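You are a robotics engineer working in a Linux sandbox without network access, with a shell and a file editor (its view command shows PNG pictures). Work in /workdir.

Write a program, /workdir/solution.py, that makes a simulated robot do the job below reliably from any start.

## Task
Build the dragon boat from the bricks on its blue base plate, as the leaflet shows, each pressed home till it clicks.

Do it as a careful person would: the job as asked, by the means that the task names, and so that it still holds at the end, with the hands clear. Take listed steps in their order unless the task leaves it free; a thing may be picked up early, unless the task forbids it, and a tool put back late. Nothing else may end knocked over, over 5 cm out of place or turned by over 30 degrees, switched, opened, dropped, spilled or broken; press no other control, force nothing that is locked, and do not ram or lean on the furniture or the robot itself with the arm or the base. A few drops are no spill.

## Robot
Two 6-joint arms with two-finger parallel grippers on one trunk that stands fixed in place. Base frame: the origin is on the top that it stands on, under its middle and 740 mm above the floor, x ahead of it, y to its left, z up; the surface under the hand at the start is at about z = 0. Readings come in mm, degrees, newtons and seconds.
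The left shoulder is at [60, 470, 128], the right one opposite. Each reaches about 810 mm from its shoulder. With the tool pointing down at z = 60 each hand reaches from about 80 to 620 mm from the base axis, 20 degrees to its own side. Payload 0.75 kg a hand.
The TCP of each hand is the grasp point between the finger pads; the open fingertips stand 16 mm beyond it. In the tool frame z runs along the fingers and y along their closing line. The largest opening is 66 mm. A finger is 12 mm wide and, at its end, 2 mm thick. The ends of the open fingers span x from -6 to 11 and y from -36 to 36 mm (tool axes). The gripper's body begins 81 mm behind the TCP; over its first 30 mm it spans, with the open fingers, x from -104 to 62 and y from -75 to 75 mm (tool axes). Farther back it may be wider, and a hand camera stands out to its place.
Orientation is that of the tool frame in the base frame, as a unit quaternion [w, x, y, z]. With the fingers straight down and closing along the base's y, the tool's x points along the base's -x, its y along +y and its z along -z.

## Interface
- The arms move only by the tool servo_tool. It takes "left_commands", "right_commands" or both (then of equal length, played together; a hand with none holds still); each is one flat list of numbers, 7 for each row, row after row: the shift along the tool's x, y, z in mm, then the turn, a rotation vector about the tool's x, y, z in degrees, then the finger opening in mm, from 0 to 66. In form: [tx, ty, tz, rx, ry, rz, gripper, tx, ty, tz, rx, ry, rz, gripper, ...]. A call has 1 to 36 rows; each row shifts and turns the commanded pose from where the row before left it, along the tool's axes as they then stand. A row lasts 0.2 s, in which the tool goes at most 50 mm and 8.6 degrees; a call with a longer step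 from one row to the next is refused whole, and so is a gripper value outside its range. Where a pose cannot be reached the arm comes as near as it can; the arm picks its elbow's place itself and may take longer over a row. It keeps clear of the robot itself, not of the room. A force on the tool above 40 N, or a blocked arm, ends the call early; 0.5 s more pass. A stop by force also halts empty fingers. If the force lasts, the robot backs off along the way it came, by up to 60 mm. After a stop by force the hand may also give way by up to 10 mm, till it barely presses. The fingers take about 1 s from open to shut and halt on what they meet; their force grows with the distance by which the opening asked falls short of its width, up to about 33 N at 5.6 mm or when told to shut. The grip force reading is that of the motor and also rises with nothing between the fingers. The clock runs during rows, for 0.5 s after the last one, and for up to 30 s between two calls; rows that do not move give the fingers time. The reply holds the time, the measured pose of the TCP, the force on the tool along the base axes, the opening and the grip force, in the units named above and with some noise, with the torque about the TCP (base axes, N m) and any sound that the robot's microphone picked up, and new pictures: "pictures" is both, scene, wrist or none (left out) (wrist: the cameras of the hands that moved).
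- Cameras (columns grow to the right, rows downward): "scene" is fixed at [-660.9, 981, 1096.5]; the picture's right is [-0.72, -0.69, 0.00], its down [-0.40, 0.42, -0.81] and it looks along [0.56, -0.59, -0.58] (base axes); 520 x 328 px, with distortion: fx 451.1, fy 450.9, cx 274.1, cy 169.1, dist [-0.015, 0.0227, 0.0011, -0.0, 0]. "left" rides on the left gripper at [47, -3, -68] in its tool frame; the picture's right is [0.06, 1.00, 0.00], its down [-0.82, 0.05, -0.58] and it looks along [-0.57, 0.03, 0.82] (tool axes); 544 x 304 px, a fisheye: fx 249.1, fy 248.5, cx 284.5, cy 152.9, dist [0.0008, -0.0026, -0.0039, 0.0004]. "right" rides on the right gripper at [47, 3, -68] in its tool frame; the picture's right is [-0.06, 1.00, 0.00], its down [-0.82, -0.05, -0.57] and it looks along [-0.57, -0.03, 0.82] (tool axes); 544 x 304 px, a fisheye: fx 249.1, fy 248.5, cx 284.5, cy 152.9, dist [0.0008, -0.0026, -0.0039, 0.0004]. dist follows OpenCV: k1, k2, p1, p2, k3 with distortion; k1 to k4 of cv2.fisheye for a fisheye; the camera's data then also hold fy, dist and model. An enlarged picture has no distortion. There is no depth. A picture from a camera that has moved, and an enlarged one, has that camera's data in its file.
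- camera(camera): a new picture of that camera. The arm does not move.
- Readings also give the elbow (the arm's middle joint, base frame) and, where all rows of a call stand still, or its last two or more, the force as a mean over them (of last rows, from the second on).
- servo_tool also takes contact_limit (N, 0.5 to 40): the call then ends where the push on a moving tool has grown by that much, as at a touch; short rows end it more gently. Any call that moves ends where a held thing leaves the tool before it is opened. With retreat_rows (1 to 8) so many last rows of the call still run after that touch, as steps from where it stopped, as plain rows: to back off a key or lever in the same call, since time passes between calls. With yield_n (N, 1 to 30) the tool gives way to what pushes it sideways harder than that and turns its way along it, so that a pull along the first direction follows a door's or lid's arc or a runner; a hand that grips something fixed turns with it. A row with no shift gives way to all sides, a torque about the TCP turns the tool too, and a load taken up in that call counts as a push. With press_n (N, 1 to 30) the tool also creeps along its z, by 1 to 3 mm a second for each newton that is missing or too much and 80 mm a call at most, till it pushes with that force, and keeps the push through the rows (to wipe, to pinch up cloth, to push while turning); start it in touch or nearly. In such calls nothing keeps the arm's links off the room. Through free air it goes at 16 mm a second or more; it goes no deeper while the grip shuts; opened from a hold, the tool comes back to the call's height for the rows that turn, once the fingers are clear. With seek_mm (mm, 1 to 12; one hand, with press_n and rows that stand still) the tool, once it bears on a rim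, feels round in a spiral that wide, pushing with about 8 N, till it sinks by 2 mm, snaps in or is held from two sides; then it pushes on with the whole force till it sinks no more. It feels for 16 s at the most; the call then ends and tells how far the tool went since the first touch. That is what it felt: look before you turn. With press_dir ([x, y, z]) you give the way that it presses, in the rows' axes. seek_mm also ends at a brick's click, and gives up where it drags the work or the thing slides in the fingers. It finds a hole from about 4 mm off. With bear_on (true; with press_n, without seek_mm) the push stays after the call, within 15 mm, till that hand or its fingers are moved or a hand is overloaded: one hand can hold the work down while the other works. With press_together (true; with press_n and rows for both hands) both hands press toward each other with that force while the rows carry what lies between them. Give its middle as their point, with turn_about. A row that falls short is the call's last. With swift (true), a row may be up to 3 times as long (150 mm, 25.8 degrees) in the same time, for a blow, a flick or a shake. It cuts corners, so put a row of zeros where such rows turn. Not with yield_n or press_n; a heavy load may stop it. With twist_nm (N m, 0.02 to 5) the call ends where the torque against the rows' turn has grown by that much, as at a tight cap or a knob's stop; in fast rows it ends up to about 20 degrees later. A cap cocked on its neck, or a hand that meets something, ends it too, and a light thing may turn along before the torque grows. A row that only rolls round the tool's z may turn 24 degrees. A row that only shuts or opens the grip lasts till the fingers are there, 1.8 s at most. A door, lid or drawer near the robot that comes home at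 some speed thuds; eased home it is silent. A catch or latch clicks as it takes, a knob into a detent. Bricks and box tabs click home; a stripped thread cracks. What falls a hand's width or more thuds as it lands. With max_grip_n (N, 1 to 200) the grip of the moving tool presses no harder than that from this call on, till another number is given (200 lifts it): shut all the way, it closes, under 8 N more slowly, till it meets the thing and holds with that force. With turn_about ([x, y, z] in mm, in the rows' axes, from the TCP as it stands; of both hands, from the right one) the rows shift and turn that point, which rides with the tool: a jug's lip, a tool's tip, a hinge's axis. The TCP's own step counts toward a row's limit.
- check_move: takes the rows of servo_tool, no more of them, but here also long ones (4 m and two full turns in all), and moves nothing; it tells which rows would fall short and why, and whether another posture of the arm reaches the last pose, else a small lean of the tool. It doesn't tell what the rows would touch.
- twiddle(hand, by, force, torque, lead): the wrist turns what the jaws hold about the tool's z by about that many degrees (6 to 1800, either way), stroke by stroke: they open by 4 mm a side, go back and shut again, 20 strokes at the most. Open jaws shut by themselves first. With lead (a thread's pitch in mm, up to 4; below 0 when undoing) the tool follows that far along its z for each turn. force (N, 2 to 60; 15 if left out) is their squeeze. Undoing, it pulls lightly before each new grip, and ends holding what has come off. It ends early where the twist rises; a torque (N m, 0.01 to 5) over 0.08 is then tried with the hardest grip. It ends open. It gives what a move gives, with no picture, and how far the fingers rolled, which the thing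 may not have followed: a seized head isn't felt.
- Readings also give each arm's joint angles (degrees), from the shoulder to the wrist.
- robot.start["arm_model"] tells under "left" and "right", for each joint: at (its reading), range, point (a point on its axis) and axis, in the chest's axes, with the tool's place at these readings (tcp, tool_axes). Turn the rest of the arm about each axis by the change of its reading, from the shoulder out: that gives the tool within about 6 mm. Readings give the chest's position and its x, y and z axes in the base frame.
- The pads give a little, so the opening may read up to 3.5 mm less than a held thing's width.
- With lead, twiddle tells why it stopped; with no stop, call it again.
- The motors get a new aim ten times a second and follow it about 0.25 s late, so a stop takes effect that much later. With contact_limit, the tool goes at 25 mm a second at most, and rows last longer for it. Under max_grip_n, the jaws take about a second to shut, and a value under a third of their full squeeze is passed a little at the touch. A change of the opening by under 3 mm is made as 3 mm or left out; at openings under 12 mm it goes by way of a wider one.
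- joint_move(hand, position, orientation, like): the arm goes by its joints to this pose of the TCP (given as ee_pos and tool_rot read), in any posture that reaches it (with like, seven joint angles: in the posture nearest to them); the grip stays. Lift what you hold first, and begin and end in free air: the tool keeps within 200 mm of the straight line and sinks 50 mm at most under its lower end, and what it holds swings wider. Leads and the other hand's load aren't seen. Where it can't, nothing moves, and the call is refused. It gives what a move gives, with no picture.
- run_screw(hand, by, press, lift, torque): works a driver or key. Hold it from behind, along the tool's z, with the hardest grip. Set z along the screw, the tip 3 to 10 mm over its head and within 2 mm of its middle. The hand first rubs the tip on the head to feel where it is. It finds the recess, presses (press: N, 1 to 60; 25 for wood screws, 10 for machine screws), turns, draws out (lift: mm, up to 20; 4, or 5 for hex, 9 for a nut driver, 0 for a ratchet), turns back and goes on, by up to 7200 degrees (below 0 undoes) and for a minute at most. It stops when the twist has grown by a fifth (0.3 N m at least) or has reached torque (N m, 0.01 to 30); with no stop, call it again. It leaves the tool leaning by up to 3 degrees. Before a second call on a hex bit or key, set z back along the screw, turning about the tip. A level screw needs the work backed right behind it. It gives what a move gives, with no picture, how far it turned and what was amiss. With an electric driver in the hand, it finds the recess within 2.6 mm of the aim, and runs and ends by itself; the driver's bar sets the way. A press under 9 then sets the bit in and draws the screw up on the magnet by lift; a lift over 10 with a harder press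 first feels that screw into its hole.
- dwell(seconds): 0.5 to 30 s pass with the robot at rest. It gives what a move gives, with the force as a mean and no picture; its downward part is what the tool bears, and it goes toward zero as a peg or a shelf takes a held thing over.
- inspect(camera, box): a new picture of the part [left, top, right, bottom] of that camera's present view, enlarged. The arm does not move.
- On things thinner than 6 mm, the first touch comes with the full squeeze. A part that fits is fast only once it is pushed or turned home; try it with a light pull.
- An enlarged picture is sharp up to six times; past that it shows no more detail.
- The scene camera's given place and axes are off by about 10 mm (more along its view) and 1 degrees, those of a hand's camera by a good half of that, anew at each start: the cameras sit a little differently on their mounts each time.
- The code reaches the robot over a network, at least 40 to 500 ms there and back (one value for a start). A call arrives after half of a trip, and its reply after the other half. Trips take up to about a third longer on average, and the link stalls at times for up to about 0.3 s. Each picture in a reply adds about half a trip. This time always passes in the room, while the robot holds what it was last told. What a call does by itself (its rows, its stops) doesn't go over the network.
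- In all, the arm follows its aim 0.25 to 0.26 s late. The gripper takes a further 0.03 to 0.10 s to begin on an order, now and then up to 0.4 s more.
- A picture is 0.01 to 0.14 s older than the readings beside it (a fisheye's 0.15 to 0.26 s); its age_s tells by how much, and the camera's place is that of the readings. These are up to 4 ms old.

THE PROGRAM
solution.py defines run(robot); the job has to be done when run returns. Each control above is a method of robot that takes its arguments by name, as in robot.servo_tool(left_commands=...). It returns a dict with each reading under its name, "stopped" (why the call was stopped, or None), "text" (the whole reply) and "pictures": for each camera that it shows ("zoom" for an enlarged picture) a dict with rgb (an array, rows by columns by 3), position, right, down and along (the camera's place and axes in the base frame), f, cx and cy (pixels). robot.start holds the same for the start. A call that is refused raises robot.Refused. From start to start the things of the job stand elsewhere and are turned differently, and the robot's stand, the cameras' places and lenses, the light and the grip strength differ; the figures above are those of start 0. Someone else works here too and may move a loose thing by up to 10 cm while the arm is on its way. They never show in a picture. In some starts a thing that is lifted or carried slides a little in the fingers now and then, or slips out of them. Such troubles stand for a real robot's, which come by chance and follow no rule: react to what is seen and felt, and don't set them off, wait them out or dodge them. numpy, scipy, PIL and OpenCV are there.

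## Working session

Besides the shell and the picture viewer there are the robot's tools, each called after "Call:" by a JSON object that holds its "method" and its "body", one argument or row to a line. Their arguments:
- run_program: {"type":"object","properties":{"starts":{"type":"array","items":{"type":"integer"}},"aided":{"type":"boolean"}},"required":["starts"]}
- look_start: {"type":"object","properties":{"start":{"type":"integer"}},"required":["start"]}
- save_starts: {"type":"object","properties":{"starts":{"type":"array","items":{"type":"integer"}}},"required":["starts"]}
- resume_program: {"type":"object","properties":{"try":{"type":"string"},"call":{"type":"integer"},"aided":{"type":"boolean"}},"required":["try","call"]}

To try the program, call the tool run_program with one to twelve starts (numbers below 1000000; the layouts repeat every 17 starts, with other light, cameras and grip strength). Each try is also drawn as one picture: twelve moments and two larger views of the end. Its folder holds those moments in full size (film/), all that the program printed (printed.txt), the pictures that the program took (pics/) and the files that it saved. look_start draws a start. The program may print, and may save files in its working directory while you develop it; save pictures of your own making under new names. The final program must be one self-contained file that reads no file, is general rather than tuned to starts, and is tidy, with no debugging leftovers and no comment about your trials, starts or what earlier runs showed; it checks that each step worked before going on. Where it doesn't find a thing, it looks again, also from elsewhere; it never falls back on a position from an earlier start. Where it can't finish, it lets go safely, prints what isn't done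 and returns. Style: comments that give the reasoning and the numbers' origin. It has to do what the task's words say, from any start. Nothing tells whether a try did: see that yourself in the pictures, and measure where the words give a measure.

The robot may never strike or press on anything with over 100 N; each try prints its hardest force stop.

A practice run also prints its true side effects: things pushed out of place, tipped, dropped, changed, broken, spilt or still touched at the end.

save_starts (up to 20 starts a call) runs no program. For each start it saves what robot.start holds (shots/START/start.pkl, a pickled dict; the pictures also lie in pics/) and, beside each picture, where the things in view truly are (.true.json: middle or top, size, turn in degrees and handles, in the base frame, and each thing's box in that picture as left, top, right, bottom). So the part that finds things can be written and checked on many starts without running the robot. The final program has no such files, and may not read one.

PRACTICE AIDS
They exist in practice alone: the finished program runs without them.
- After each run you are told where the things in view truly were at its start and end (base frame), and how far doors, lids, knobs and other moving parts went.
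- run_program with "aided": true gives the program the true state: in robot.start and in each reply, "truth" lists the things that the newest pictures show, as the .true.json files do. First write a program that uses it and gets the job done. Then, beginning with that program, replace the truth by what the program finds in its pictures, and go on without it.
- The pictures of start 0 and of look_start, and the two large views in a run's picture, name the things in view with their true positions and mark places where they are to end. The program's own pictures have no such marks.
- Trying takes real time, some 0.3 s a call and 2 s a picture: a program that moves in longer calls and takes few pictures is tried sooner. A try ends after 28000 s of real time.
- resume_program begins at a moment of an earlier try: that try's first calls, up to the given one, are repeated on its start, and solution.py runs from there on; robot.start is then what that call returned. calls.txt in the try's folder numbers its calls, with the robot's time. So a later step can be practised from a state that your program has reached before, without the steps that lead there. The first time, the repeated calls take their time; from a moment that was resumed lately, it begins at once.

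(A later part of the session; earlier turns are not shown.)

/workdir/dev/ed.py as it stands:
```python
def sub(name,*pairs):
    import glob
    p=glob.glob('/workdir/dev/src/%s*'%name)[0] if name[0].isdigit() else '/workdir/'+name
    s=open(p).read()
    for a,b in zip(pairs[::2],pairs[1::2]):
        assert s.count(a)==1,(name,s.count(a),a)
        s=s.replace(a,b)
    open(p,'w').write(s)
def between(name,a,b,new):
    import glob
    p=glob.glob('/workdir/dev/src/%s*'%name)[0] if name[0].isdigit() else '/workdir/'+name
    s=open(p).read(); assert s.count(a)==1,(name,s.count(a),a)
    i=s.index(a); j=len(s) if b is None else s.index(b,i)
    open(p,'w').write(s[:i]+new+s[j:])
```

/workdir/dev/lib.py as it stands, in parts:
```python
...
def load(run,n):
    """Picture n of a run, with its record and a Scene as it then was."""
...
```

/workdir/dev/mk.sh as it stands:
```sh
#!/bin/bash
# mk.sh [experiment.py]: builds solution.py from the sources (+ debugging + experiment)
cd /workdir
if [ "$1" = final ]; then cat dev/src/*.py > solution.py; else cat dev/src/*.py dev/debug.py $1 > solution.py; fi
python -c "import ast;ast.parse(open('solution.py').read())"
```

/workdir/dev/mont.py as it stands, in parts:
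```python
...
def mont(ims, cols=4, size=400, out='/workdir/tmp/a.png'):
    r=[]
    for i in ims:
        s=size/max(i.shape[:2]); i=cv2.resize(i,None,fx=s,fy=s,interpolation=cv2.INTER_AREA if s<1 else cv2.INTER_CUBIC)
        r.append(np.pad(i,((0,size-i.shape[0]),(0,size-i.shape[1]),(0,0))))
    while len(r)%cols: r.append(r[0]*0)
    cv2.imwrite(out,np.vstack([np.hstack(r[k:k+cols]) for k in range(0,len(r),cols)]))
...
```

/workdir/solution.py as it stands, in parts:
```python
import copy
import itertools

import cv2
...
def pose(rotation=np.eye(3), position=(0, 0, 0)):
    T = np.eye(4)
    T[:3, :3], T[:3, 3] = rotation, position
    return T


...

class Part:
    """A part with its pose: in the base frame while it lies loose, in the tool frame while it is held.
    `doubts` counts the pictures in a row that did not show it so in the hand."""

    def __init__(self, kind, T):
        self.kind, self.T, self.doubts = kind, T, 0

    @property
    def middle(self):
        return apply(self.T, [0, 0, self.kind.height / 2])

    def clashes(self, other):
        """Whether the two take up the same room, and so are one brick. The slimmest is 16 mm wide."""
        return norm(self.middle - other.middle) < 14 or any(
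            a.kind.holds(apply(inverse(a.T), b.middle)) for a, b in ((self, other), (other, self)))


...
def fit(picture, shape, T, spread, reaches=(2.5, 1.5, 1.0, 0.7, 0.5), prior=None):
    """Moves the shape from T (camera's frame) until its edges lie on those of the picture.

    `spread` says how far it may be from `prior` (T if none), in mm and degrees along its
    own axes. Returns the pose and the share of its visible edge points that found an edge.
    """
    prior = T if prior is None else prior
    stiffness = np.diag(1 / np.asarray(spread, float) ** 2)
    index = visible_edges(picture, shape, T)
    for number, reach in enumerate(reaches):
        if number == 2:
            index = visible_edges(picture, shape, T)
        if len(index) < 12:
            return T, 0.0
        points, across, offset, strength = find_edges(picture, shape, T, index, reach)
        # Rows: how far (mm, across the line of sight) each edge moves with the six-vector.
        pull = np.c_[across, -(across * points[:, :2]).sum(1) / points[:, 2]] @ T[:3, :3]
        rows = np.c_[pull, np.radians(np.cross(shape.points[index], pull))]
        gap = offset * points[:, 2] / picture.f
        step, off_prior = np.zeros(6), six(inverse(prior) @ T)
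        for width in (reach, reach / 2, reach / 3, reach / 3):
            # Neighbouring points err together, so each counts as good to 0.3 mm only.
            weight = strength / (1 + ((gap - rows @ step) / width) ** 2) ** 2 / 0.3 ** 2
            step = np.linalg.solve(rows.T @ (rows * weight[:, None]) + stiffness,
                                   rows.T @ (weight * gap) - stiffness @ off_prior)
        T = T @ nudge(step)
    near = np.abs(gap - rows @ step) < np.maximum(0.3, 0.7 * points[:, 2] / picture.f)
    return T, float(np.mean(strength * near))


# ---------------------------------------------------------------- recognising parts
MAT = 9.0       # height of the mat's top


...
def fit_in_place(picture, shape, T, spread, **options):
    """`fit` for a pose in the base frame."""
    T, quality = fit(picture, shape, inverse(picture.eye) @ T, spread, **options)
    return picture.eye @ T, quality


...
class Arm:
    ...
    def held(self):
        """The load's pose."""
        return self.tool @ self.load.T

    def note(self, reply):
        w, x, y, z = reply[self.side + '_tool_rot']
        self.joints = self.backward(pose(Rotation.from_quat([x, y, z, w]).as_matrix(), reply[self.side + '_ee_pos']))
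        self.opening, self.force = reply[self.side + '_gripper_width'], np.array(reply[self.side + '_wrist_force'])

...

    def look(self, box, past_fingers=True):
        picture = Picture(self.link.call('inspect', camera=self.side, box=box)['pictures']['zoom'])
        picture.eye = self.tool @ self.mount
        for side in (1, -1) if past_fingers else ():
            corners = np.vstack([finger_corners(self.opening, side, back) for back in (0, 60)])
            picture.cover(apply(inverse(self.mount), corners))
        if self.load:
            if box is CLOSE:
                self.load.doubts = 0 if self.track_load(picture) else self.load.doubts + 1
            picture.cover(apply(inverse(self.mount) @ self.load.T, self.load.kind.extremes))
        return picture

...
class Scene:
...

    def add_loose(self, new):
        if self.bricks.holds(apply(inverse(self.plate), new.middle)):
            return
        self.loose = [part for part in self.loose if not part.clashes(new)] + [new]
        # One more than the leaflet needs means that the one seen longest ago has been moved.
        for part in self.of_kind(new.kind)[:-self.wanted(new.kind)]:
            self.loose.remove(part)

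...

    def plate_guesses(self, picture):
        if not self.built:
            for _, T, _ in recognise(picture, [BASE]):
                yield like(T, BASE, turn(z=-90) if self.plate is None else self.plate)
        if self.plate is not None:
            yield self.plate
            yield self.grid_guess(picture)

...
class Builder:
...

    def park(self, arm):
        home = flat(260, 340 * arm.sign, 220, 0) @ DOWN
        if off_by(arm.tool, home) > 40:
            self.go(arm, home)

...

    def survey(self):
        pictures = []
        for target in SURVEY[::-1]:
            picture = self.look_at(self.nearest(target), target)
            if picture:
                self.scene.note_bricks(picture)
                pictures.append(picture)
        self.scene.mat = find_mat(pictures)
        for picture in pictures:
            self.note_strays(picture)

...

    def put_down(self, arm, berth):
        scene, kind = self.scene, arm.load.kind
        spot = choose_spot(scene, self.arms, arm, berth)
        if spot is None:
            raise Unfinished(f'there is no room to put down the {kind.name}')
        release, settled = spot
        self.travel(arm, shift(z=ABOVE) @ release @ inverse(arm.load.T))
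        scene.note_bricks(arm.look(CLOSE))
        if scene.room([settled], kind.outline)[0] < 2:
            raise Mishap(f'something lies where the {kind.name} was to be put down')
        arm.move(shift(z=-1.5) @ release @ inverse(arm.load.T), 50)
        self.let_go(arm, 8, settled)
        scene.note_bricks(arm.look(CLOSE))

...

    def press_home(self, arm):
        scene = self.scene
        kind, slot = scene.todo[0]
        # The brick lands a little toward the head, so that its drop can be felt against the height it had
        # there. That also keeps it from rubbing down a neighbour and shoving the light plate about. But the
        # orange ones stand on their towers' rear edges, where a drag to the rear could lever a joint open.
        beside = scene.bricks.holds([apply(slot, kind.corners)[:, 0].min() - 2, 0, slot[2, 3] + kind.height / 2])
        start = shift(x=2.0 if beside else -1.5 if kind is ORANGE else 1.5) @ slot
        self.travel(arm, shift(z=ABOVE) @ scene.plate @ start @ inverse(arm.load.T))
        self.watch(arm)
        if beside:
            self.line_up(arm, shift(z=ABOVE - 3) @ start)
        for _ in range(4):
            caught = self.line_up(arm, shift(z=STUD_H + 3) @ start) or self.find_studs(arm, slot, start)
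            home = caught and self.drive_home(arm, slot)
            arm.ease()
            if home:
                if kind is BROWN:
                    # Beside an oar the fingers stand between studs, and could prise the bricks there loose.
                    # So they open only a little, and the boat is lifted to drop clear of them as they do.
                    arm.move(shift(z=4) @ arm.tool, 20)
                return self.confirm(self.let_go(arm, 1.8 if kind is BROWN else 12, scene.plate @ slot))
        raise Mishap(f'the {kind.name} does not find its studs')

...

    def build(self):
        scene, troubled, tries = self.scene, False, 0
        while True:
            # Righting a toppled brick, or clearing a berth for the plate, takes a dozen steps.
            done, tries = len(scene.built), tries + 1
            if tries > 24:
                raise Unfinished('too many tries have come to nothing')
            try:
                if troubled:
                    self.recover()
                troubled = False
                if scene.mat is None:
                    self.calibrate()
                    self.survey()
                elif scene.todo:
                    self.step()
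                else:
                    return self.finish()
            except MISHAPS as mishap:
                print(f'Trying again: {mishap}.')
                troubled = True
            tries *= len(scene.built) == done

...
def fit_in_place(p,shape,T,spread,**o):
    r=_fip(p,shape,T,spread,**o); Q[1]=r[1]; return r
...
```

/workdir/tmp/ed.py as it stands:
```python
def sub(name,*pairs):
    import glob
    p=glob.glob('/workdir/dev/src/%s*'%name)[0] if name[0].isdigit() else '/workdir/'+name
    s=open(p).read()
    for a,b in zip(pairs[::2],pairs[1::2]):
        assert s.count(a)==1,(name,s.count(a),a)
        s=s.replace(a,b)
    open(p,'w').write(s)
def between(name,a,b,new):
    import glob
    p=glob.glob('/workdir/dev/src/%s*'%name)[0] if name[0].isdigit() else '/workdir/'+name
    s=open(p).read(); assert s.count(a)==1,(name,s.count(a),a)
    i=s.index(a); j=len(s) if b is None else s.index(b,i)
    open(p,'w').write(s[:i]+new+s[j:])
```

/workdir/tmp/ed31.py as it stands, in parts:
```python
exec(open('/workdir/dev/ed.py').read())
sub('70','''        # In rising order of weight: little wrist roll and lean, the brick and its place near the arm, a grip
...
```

```bash
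cd /workdir; awk '$1>=760 && $1<=790' runs/030_start67/log.txt | cut -c1-170; echo; awk '$1>=840 && $1<=858' runs/030_start67/log.txt | cut -c1-170; echo; awk '$1>=738' runs/030_start63/log.txt | cut -c1-170; python -c "
import cv2; print(cv2.imread('runs/030_start67/film.png').shape, cv2.imread('runs/030_start67/film/11_2350s.png').shape)"; ls tmp/*.py | tr '\n' ' '
```

```text
 769     held [-0.1  0.   0.3 -0.2  0.1] q 0.88 g 30.1
 769 press right beige round brick
 772     rel [ 2.2  3.9 30.1  0.5 -0.3  0.2] hand [-0.1 -0.   0.4 -0.2 -0. ] q 0.73 0.89 plate [193.2 -39.3   9.2 -90. ]
 777     rel [ 1.8  0.3  6.8  0.2 -0.1 -0.2] hand [-0.1  0.   0.5 -0.2  0. ] q 0.73 0.87 plate [193.4 -39.    9.1 -90.1]
 778    send servo_tool t1664 ['heard: pop']
 780    bear 6.0 [ 1.7 -0.7  3.  -0.1] [ 0.7 -2.4  5.8]
 780    touch F [0.7, -2.4, 5.8]
 781     rel [ 0.7 -0.   2.9  0.1  0.1 -0.2] hand [-0.2  0.   0.5 -0.2 -0. ] q 0.73 0.88 plate [192.8 -40.    9.1 -90.1]
 782    send servo_tool t1668 ['heard: click, click']
 782    push 14 F [0.4, -5.1, 15.4] [ 0.3  0.1 -0.8 -0.3] fast 14 t1668
 786   BUILT 14 [ 0.1 -0.1 -0.1 -0.2  0.2 -0.3] fast 14 t1674 0.89
 786 take right beige round brick [419.4  88.9  10.4] studs [-0.  0.  1.] yaw 113 tilt -30 rel -30

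 842     held [ 0.5 -0.  -0.4  0.3 -0.1] q 0.85 g 30.1
 842 press right beige round brick
 845     rel [ 1.6  2.1 31.1  0.5 -0.1 -0.6] hand [ 0.5 -0.  -0.3  0.3  0. ] q 0.84 0.89 plate [193.3 -40.3   9.2 -90. ]
 848     rel [ 0.5  0.4  8.  -0.   0.2 -0. ] hand [ 0.5 -0.  -0.3  0.2  0.1] q 0.87 0.90 plate [193.1 -40.2   9.2 -90. ]
 849    bear 6.0 [1.4 0.6 3.8 0. ] [ 2.8  2.5 10.5]
 849    touch F [2.8, 2.5, 10.5]
 850     rel [ 1.4  0.7  3.9 -0.   0.1  0. ] hand [ 0.5 -0.  -0.3  0.3  0.2] q 0.86 0.88 plate [193.  -40.2   9.1 -90. ]
 850    bear 6.0 [1.4 0.7 3.9 0. ] [ 2.8  2.5 10.5]
 851    rub * [-2.3 -1.1] -> [1.3 0.7 3.8 0.2] lead [ 0.8 -0.5 -0.3] F [ 2.  -0.7  7.7]
 852    send servo_tool t1819 ['heard: pop, click']
 852    rub   [-1.7 -0.9] -> [ 0.1 -0.5  3.  -0.1] lead [ 0.7 -0.3  0.2] F [ 1.1 -2.8  5.6]
 853    send servo_tool t1821 ['heard: click']
 853    push 14 F [-0.1, -0.4, 15.1] [ 0.2 -0.2 -0.7 -0.1] fast 15 t1821

 740     held [-0.1  0.  -0.9  0.3 -0. ] q 0.89 g 30.4
 740 press right orange 1x2 brick
 744     rel [-2.9  1.3 27.6 -0.  -0.1  0.2] hand [-0.3  0.1 -1.2  0.3  0.2] q 0.90 0.86 plate [207.7   2.1   9.3 -91.7]
 747     rel [-1.7  0.6  6.7  0.1 -0.3  0.4] hand [-0.3  0.2 -1.1  0.1  0.5] q 0.90 0.83 plate [207.3   1.9   9.3 -91.7]
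 751    bear 6.0 [-0.1 -0.7  3.9 -0.1] [1.3 3.1 9.3]
 751    touch F [1.3, 3.1, 9.3]
 752     rel [ 0.3 -0.9  3.9 -0.1 -0.  -0. ] hand [-0.2  0.2 -1.1  0.1  0.5] q 0.89 0.80 plate [207.7   2.    9.2 -91.7]
 752    bear 6.0 [ 0.3 -0.9  3.9 -0. ] [1.3 3.1 9.3]
 753    rub * [-0.5  1.9] -> [ 0.2 -0.9  3.8 -0.3] lead [-0.4 -0.3 -0.2] F [-0.6  0.7  7.1]
 754    rub   [-0.4  1.4] -> [ 0.6 -0.   2.1 -0.2] lead [-0.4 -0.3 -0.4] F [-1.2  1.6  7.3]
 755    send servo_tool t1503 ['heard: click']
 755    push 14 F [0.2, 1.3, 17.9] [ 0.5 -0.3 -0.  -0.2] fast 20 t1503
 757    send servo_tool t1507 ['heard: pop']
 759 tamp orange 1x2 brick
 766    send servo_tool t1521 ['heard: click']
 766    push 10 F [-1.4, -1.2, 12.9]  fast 20 t1521
 770   BUILT 20 [ 0.3 -0.1  0.6 -0.1  0.2 -0.1] fast 20 t1526 0.92
 773 find_boat [207.4   1.    9.1   0.    0.1 -91.8]
 774 cpu 61 t1544
(1000, 1280, 3) (400, 640, 3)
tmp/bias.py tmp/c.py tmp/c2.py tmp/col.py tmp/dim2.py tmp/e.py tmp/ed.py tmp/ed1.py tmp/ed2.py tmp/ed3.py tmp/ed30.py tmp/ed31.py tmp/ed4.py tmp/ed5.py tmp/ed6.py tmp/ff.py tmp/fing.py tmp/geo.py tmp/k.py tmp/kk.py tmp/m.py tmp/p.py tmp/pl.py tmp/pl2.py tmp/rec.py tmp/res.py tmp/rub.py tmp/s.py tmp/s2.py tmp/t.py tmp/t1.py tmp/t10.py tmp/t11.py tmp/t12.py tmp/t13.py tmp/t2.py tmp/t3.py tmp/t4.py tmp/t5.py tmp/t6.py tmp/t7.py tmp/t8.py tmp/t9.py tmp/tp.py tmp/tp2.py tmp/u1.py tmp/u2.py tmp/u3.py tmp/u4.py tmp/u5.py tmp/u6.py tmp/u7.py tmp/u8.py tmp/u9.py tmp/v1.py tmp/v2.py tmp/v3.py tmp/v4.py tmp/v5.py tmp/v6.py tmp/v7.py tmp/v8.py 
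```

View /workdir/runs/030_start67/film.png

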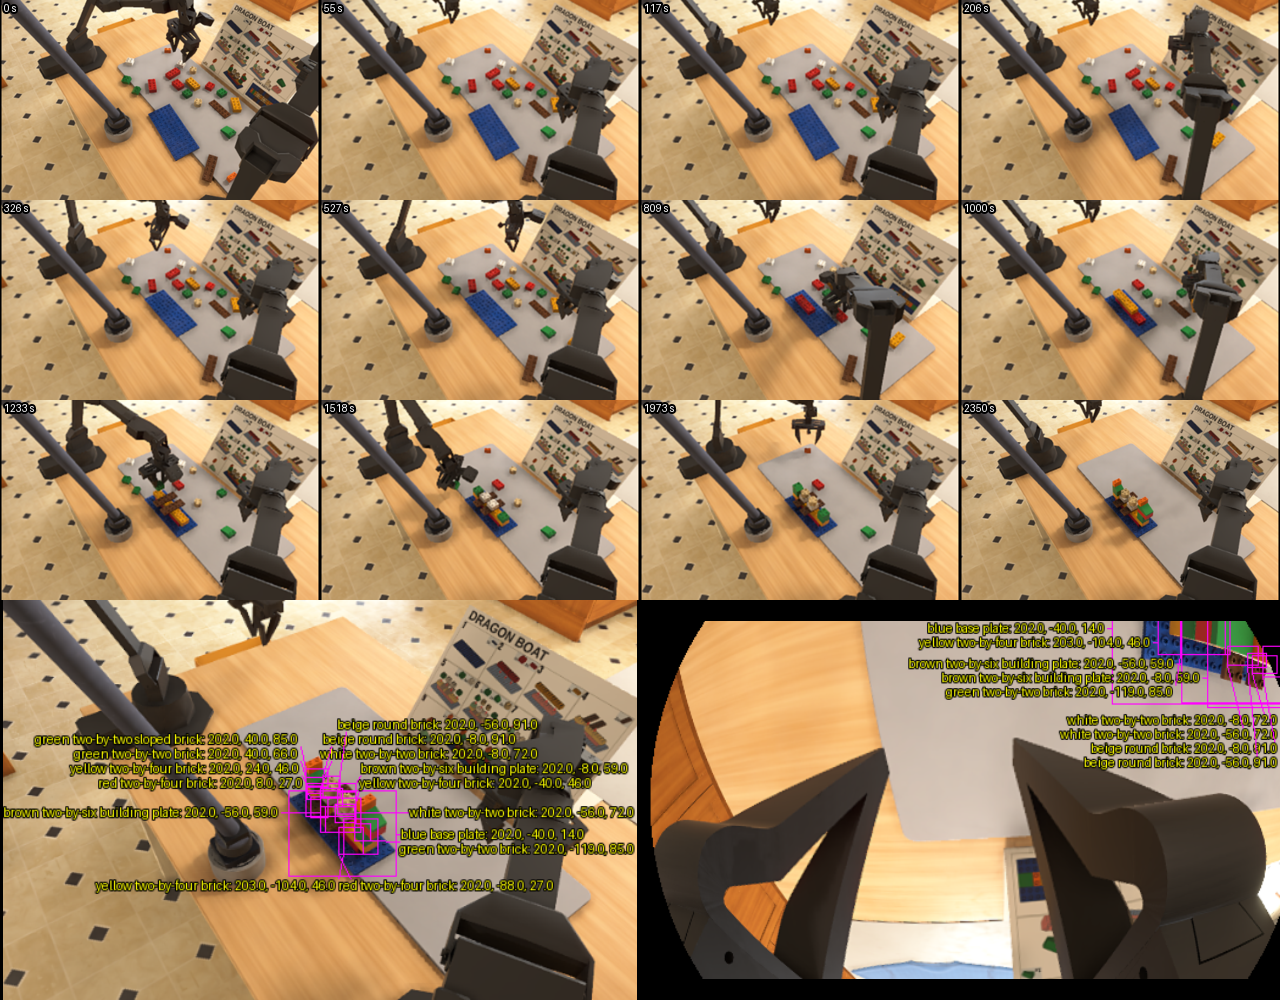

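```bash
cd /workdir; cat > dev/ends.py <<'EOF'
# last hand-camera picture of each try of a run, side by side
import sys,glob,cv2
sys.path.insert(0,'/workdir/dev')
from mont import mont
ims=[]
for d in sorted(glob.glob('/workdir/runs/%s_start*'%sys.argv[1])):
    fs=sorted(glob.glob(d+'/p[0-9]*.jpg')) or sorted(glob.glob(d+'/pics/*.png'),key=lambda f:int(f.split('/')[-1].split('_')[0]))
    im=cv2.imread(fs[-1])[::-1,::-1].copy() if 0 else cv2.imread(fs[-1])
    cv2.putText(im,d.split('start')[-1],(8,30),0,1,(0,0,0),2); ims.append(im)
mont(ims,4,400)
EOF
python dev/ends.py 030; ls runs/030_start67/pics | tail -4; ls runs/030_start67/pics | wc -l
```

```text
997_zoom.json
997_zoom.png
999_zoom.json
999_zoom.png
606
```

View /workdir/tmp/a.png

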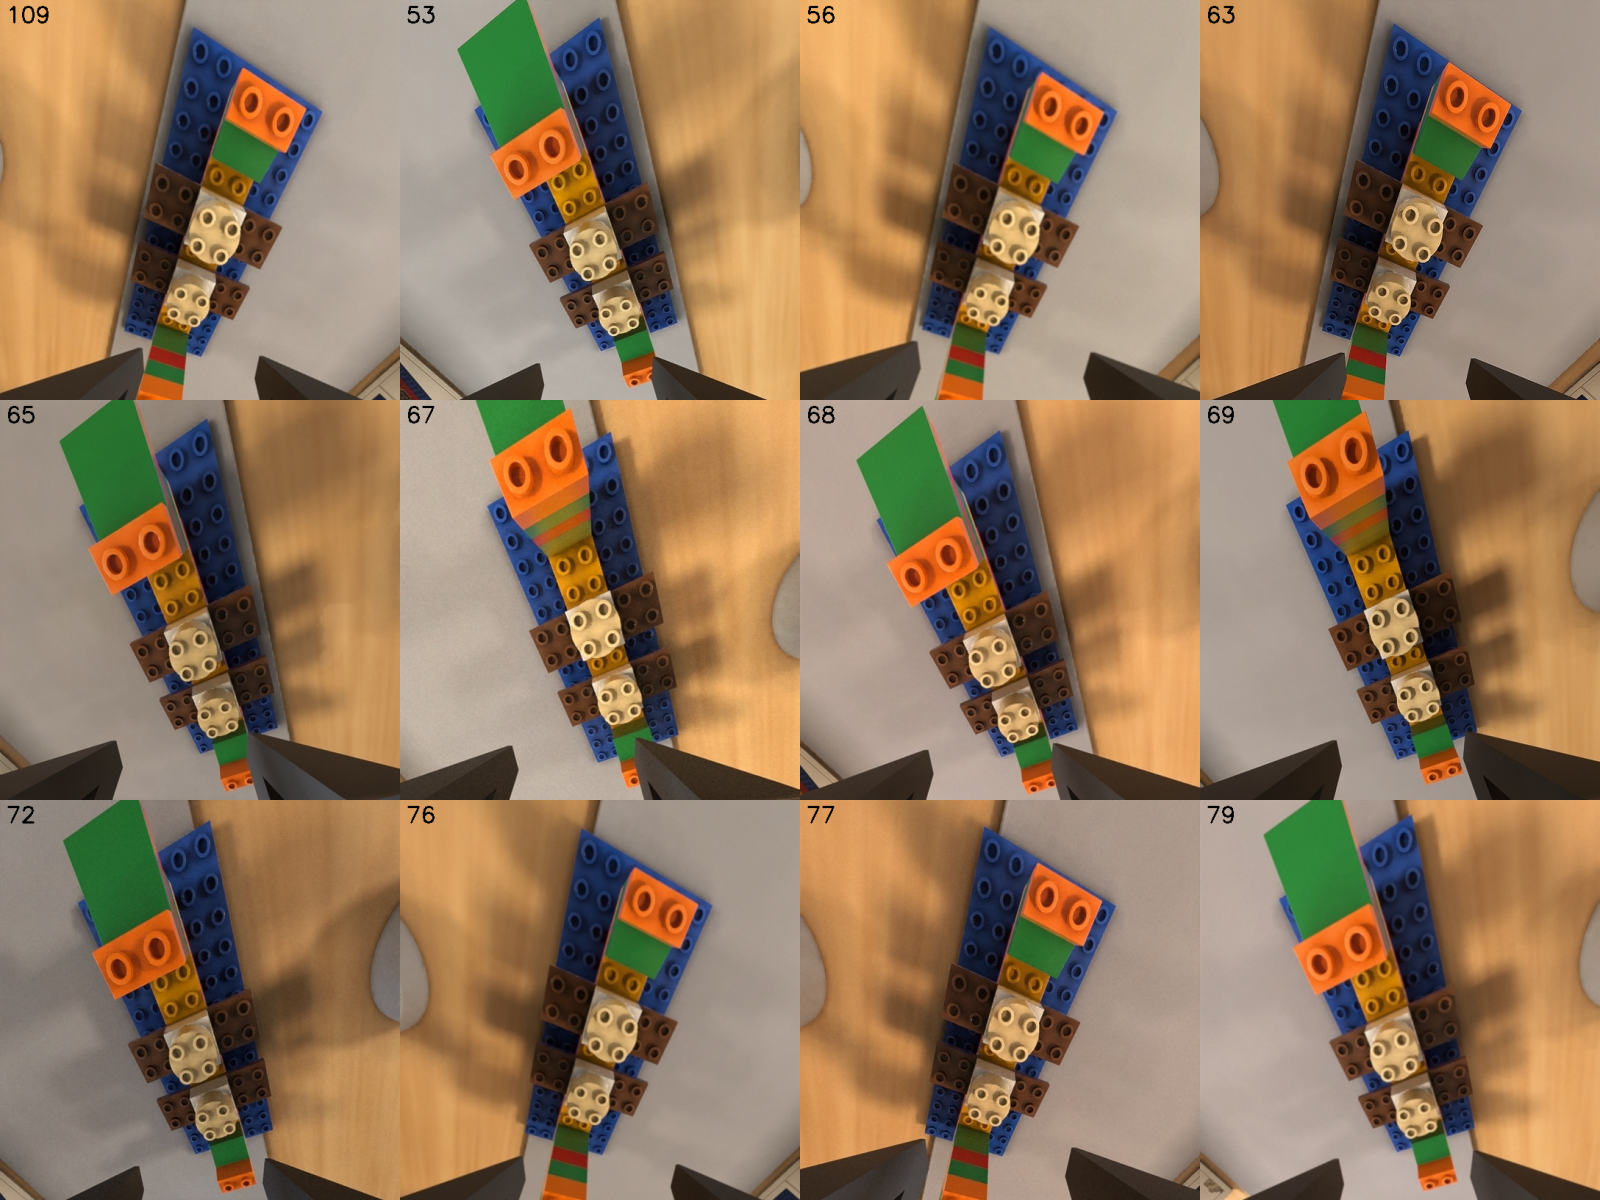

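```bash
cd /workdir; dev/mk.sh final; cp solution.py tmp/before.py; cat > tmp/ed32.py <<'EOF'
exec(open('/workdir/dev/ed.py').read())
sub('10','''import copy
import itertools
''','''"""Builds the dragon boat on its blue base plate, brick by brick in the leaflet's order.

The arms' readings are off by millimetres and degrees, and a brick only goes on within half a
millimetre of its place. So all is done by eye and by feel:

1. The hand cameras look at the plate from many sides, which tells the arms' errors.
2. They survey the mat. Parts are found by their studs and placed by fitting their edges.
3. A plate that hangs over the mat's edge would tip under a press, so it is first moved onto the mat.
4. Each brick is taken, and put down and taken again if that arm or grip cannot press it. It is lined
   up in a picture that shows both it and the boat, slid on the studs till it drops, and pushed till
   it clicks. Another picture then has to show it level at its place.

Whatever goes otherwise raises a Mishap: the hands draw clear, look again and go on from what they see.
"""
import copy
import itertools
''')
sub('20','''class Part:
    """A part with its pose: in the base frame while it lies loose, in the tool frame while it is held.
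''','''class Part:
    """A part with its pose: in the base frame while it lies loose, in the tool frame while it is held.
''')
sub('30','''    `spread` says how far it may be from `prior` (T if none), in mm and degrees along its
    own axes. Returns the pose and the share of its visible edge points that found an edge.
    """''','''    `spread` says how far it may be from `prior` (T if none), in mm and degrees along its
    own axes. Returns the pose and its quality: the share of its visible edge points that found an edge.
    That is 0.7 to 0.9 for a right pose and under 0.45 for a wrong one. All limits on it lie
    between, the higher the less else speaks for the pose.
    """''')
sub('35','''MAT = 9.0       # height of the mat's top
''','''MAT = 9.0       # height of the mat's top over the table
''')
sub('40','''    def note(self, reply):
''','''    def note(self, reply):
        """Takes over a reply's readings. The joints are worked out from the pose, which is given more finely."""
''','''    def look(self, box, past_fingers=True):
''','''    def look(self, box, past_fingers=True):
        """An enlarged picture, in which what the fingers and the load cover is marked as not free."""
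''')
sub('60','''    def add_loose(self, new):
''','''    def add_loose(self, new):
        """Notes a sighting, unless it is of a brick that is built in."""
''','''    def plate_guesses(self, picture):
''','''    def plate_guesses(self, picture):
        """Yields poses to fit the plate from. A bare one is the same either way round; the head is then
        put to the robot's right, as the leaflet has it."""
''')
sub('80','''    def park(self, arm):
''','''    def park(self, arm):
        """Takes a hand to its own side, high over the bricks and out of the other's way."""
''','''    def survey(self):
''','''    def survey(self):
        """Finds the mat and the loose bricks."""
''','''    def put_down(self, arm, berth):
''','''    def put_down(self, arm, berth):
        """Sets the load on a free spot of the mat, after a look to see that it is still free."""
''','''    def press_home(self, arm):
''','''    def press_home(self, arm):
        """Puts the load, which is the brick due next, on the boat."""
''','''    def build(self):
''','''    def build(self):
        """Takes step after step, and recovers after each mishap, till the boat is built or no headway is made."""
''')
EOF
python tmp/ed32.py; grep -n "prior" dev/src/*.py | cut -c1-150
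```

```text
dev/src/30_vision.py:100:def fit(picture, shape, T, spread, reaches=(2.5, 1.5, 1.0, 0.7, 0.5), prior=None):
dev/src/30_vision.py:103:    `spread` says how far it may be from `prior` (T if none), in mm and degrees along its
dev/src/30_vision.py:108:    prior = T if prior is None else prior
dev/src/30_vision.py:121:        step, off_prior = np.zeros(6), six(inverse(prior) @ T)
dev/src/30_vision.py:126:                                   rows.T @ (weight * gap) - stiffness @ off_prior)
```

```bash
cd /workdir; grep -n "options)" dev/src/35*; grep -n "fit_in_place(" dev/src/*.py | cut -c1-170; python - <<'EOF'
import pickle,glob
s=pickle.load(open(sorted(glob.glob('/workdir/shots/*/start.pkl'))[0],'rb'))
for k in s:
    if k.startswith('left'): print(k,s[k])
EOF
```

```text
94:def fit_in_place(picture, shape, T, spread, **options):
96:    T, quality = fit(picture, shape, inverse(picture.eye) @ T, spread, **options)
dev/src/35_recognise.py:94:def fit_in_place(picture, shape, T, spread, **options):
dev/src/35_recognise.py:127:                    T, quality = fit_in_place(picture, kind, top @ turn(y=tilt) @ shift(*-studs.mean(0)), (10,) * 6)
dev/src/60_scene.py:62:        T, quality = fit_in_place(picture, shape, self.plate @ T, (2,) * 6)
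dev/src/60_scene.py:214:                T, quality = fit_in_place(picture, self.boat, T, (5, 5, 5, 3, 3, 3))
dev/src/80_builder.py:224:                T, quality = fit_in_place(picture, kind, T, (3,) * 6)
left_ee_pos [343.4, 79.5, 215.0]
left_tool_rot [-0.007, 0.004, 1.0, 0.01]
left_wrist_force [-0.1, 1.1, 1.9]
left_ft_torque [0.02, -0.01, 0.0]
left_gripper_width 65.9
left_grasp_force 0.0
left_joint angles [54.0, 27.4, 0.0, 53.4, 0.0, 100.5, 53.6]
left_elbow [172.1, 314.9, 366.9]
```

```bash
cd /workdir; cat > tmp/ed33.py <<'EOF'
exec(open('/workdir/dev/ed.py').read())
sub('30',', prior=None):','):','''    `spread` says how far it may be from `prior` (T if none), in mm and degrees along its
    own axes. Returns the pose and its quality: the share of its visible edge points that found an edge.
    That is 0.7 to 0.9 for a right pose and under 0.45 for a wrong one. All limits on it lie
    between, the higher the less else speaks for the pose.
    """
    prior = T if prior is None else prior
    stiffness = np.diag(1 / np.asarray(spread, float) ** 2)
''','''    `spread` says how far it may be from T, in mm and degrees along its own axes. Returns the
    pose and its quality: the share of its visible edge points that found an edge. That is
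    0.7 to 0.9 for a right pose and under 0.45 for a wrong one. The limits on it lie
    between these, the higher the less else speaks for the pose.
    """
    prior, stiffness = T, np.diag(1 / np.asarray(spread, float) ** 2)
''')
sub('35','def fit_in_place(picture, shape, T, spread, **options):','def fit_in_place(picture, shape, T, spread):','@ T, spread, **options)','@ T, spread)')
sub('40','''        """Takes over a reply's readings. The joints are worked out from the pose, which is given more finely."""
''','''        """Takes over a reply's readings. The joints are worked out from the pose: that is given to 0.1 mm,
        while the joints' own 0.1 degrees are nearly a millimetre at the hand."""
''')
EOF
python tmp/ed33.py; dev/mk.sh final; awk 'length>120{print FILENAME": "FNR": "length}' solution.py; python - <<'EOF'
import ast,difflib
def strip(p):
    t=ast.parse(open(p).read())
    for n in ast.walk(t):
        if isinstance(n,(ast.Module,ast.FunctionDef,ast.ClassDef)) and ast.get_docstring(n) and len(n.body)>1: n.body=n.body[1:]
    return ast.unparse(t).splitlines()
print('\n'.join(difflib.unified_diff(strip('/workdir/tmp/before.py'),strip('/workdir/solution.py'),n=0,lineterm='')))
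EOF
python -c "import solution"; wc -l solution.py; grep -n -E "open\(|pickle|imwrite|import os|truth" solution.py; cp -r dev/src dev/src_031; python -c "
print([(s,s%17) for s in (1003,2008,3001,4011,5023,6002,7019,8004,9014,10006,11015,12014)])"; df -h /workdir | tail -1
```

```text
--- 
+++ 
@@ -274,3 +274,2 @@
-def fit(picture, shape, T, spread, reaches=(2.5, 1.5, 1.0, 0.7, 0.5), prior=None):
-    prior = T if prior is None else prior
-    stiffness = np.diag(1 / np.asarray(spread, float) ** 2)
+def fit(picture, shape, T, spread, reaches=(2.5, 1.5, 1.0, 0.7, 0.5)):
+    prior, stiffness = (T, np.diag(1 / np.asarray(spread, float) ** 2))
@@ -363,2 +362,2 @@
-def fit_in_place(picture, shape, T, spread, **options):
-    T, quality = fit(picture, shape, inverse(picture.eye) @ T, spread, **options)
+def fit_in_place(picture, shape, T, spread):
+    T, quality = fit(picture, shape, inverse(picture.eye) @ T, spread)
2022 solution.py
1285:    # A brick may be seen up to 5 mm too low, and the hand that follows it is then no lower in truth.
[(1003, 0), (2008, 2), (3001, 9), (4011, 16), (5023, 8), (6002, 1), (7019, 15), (8004, 14), (9014, 4), (10006, 10), (11015, 16), (12014, 12)]
/dev/vda        252G   11G   72G  13% /
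```

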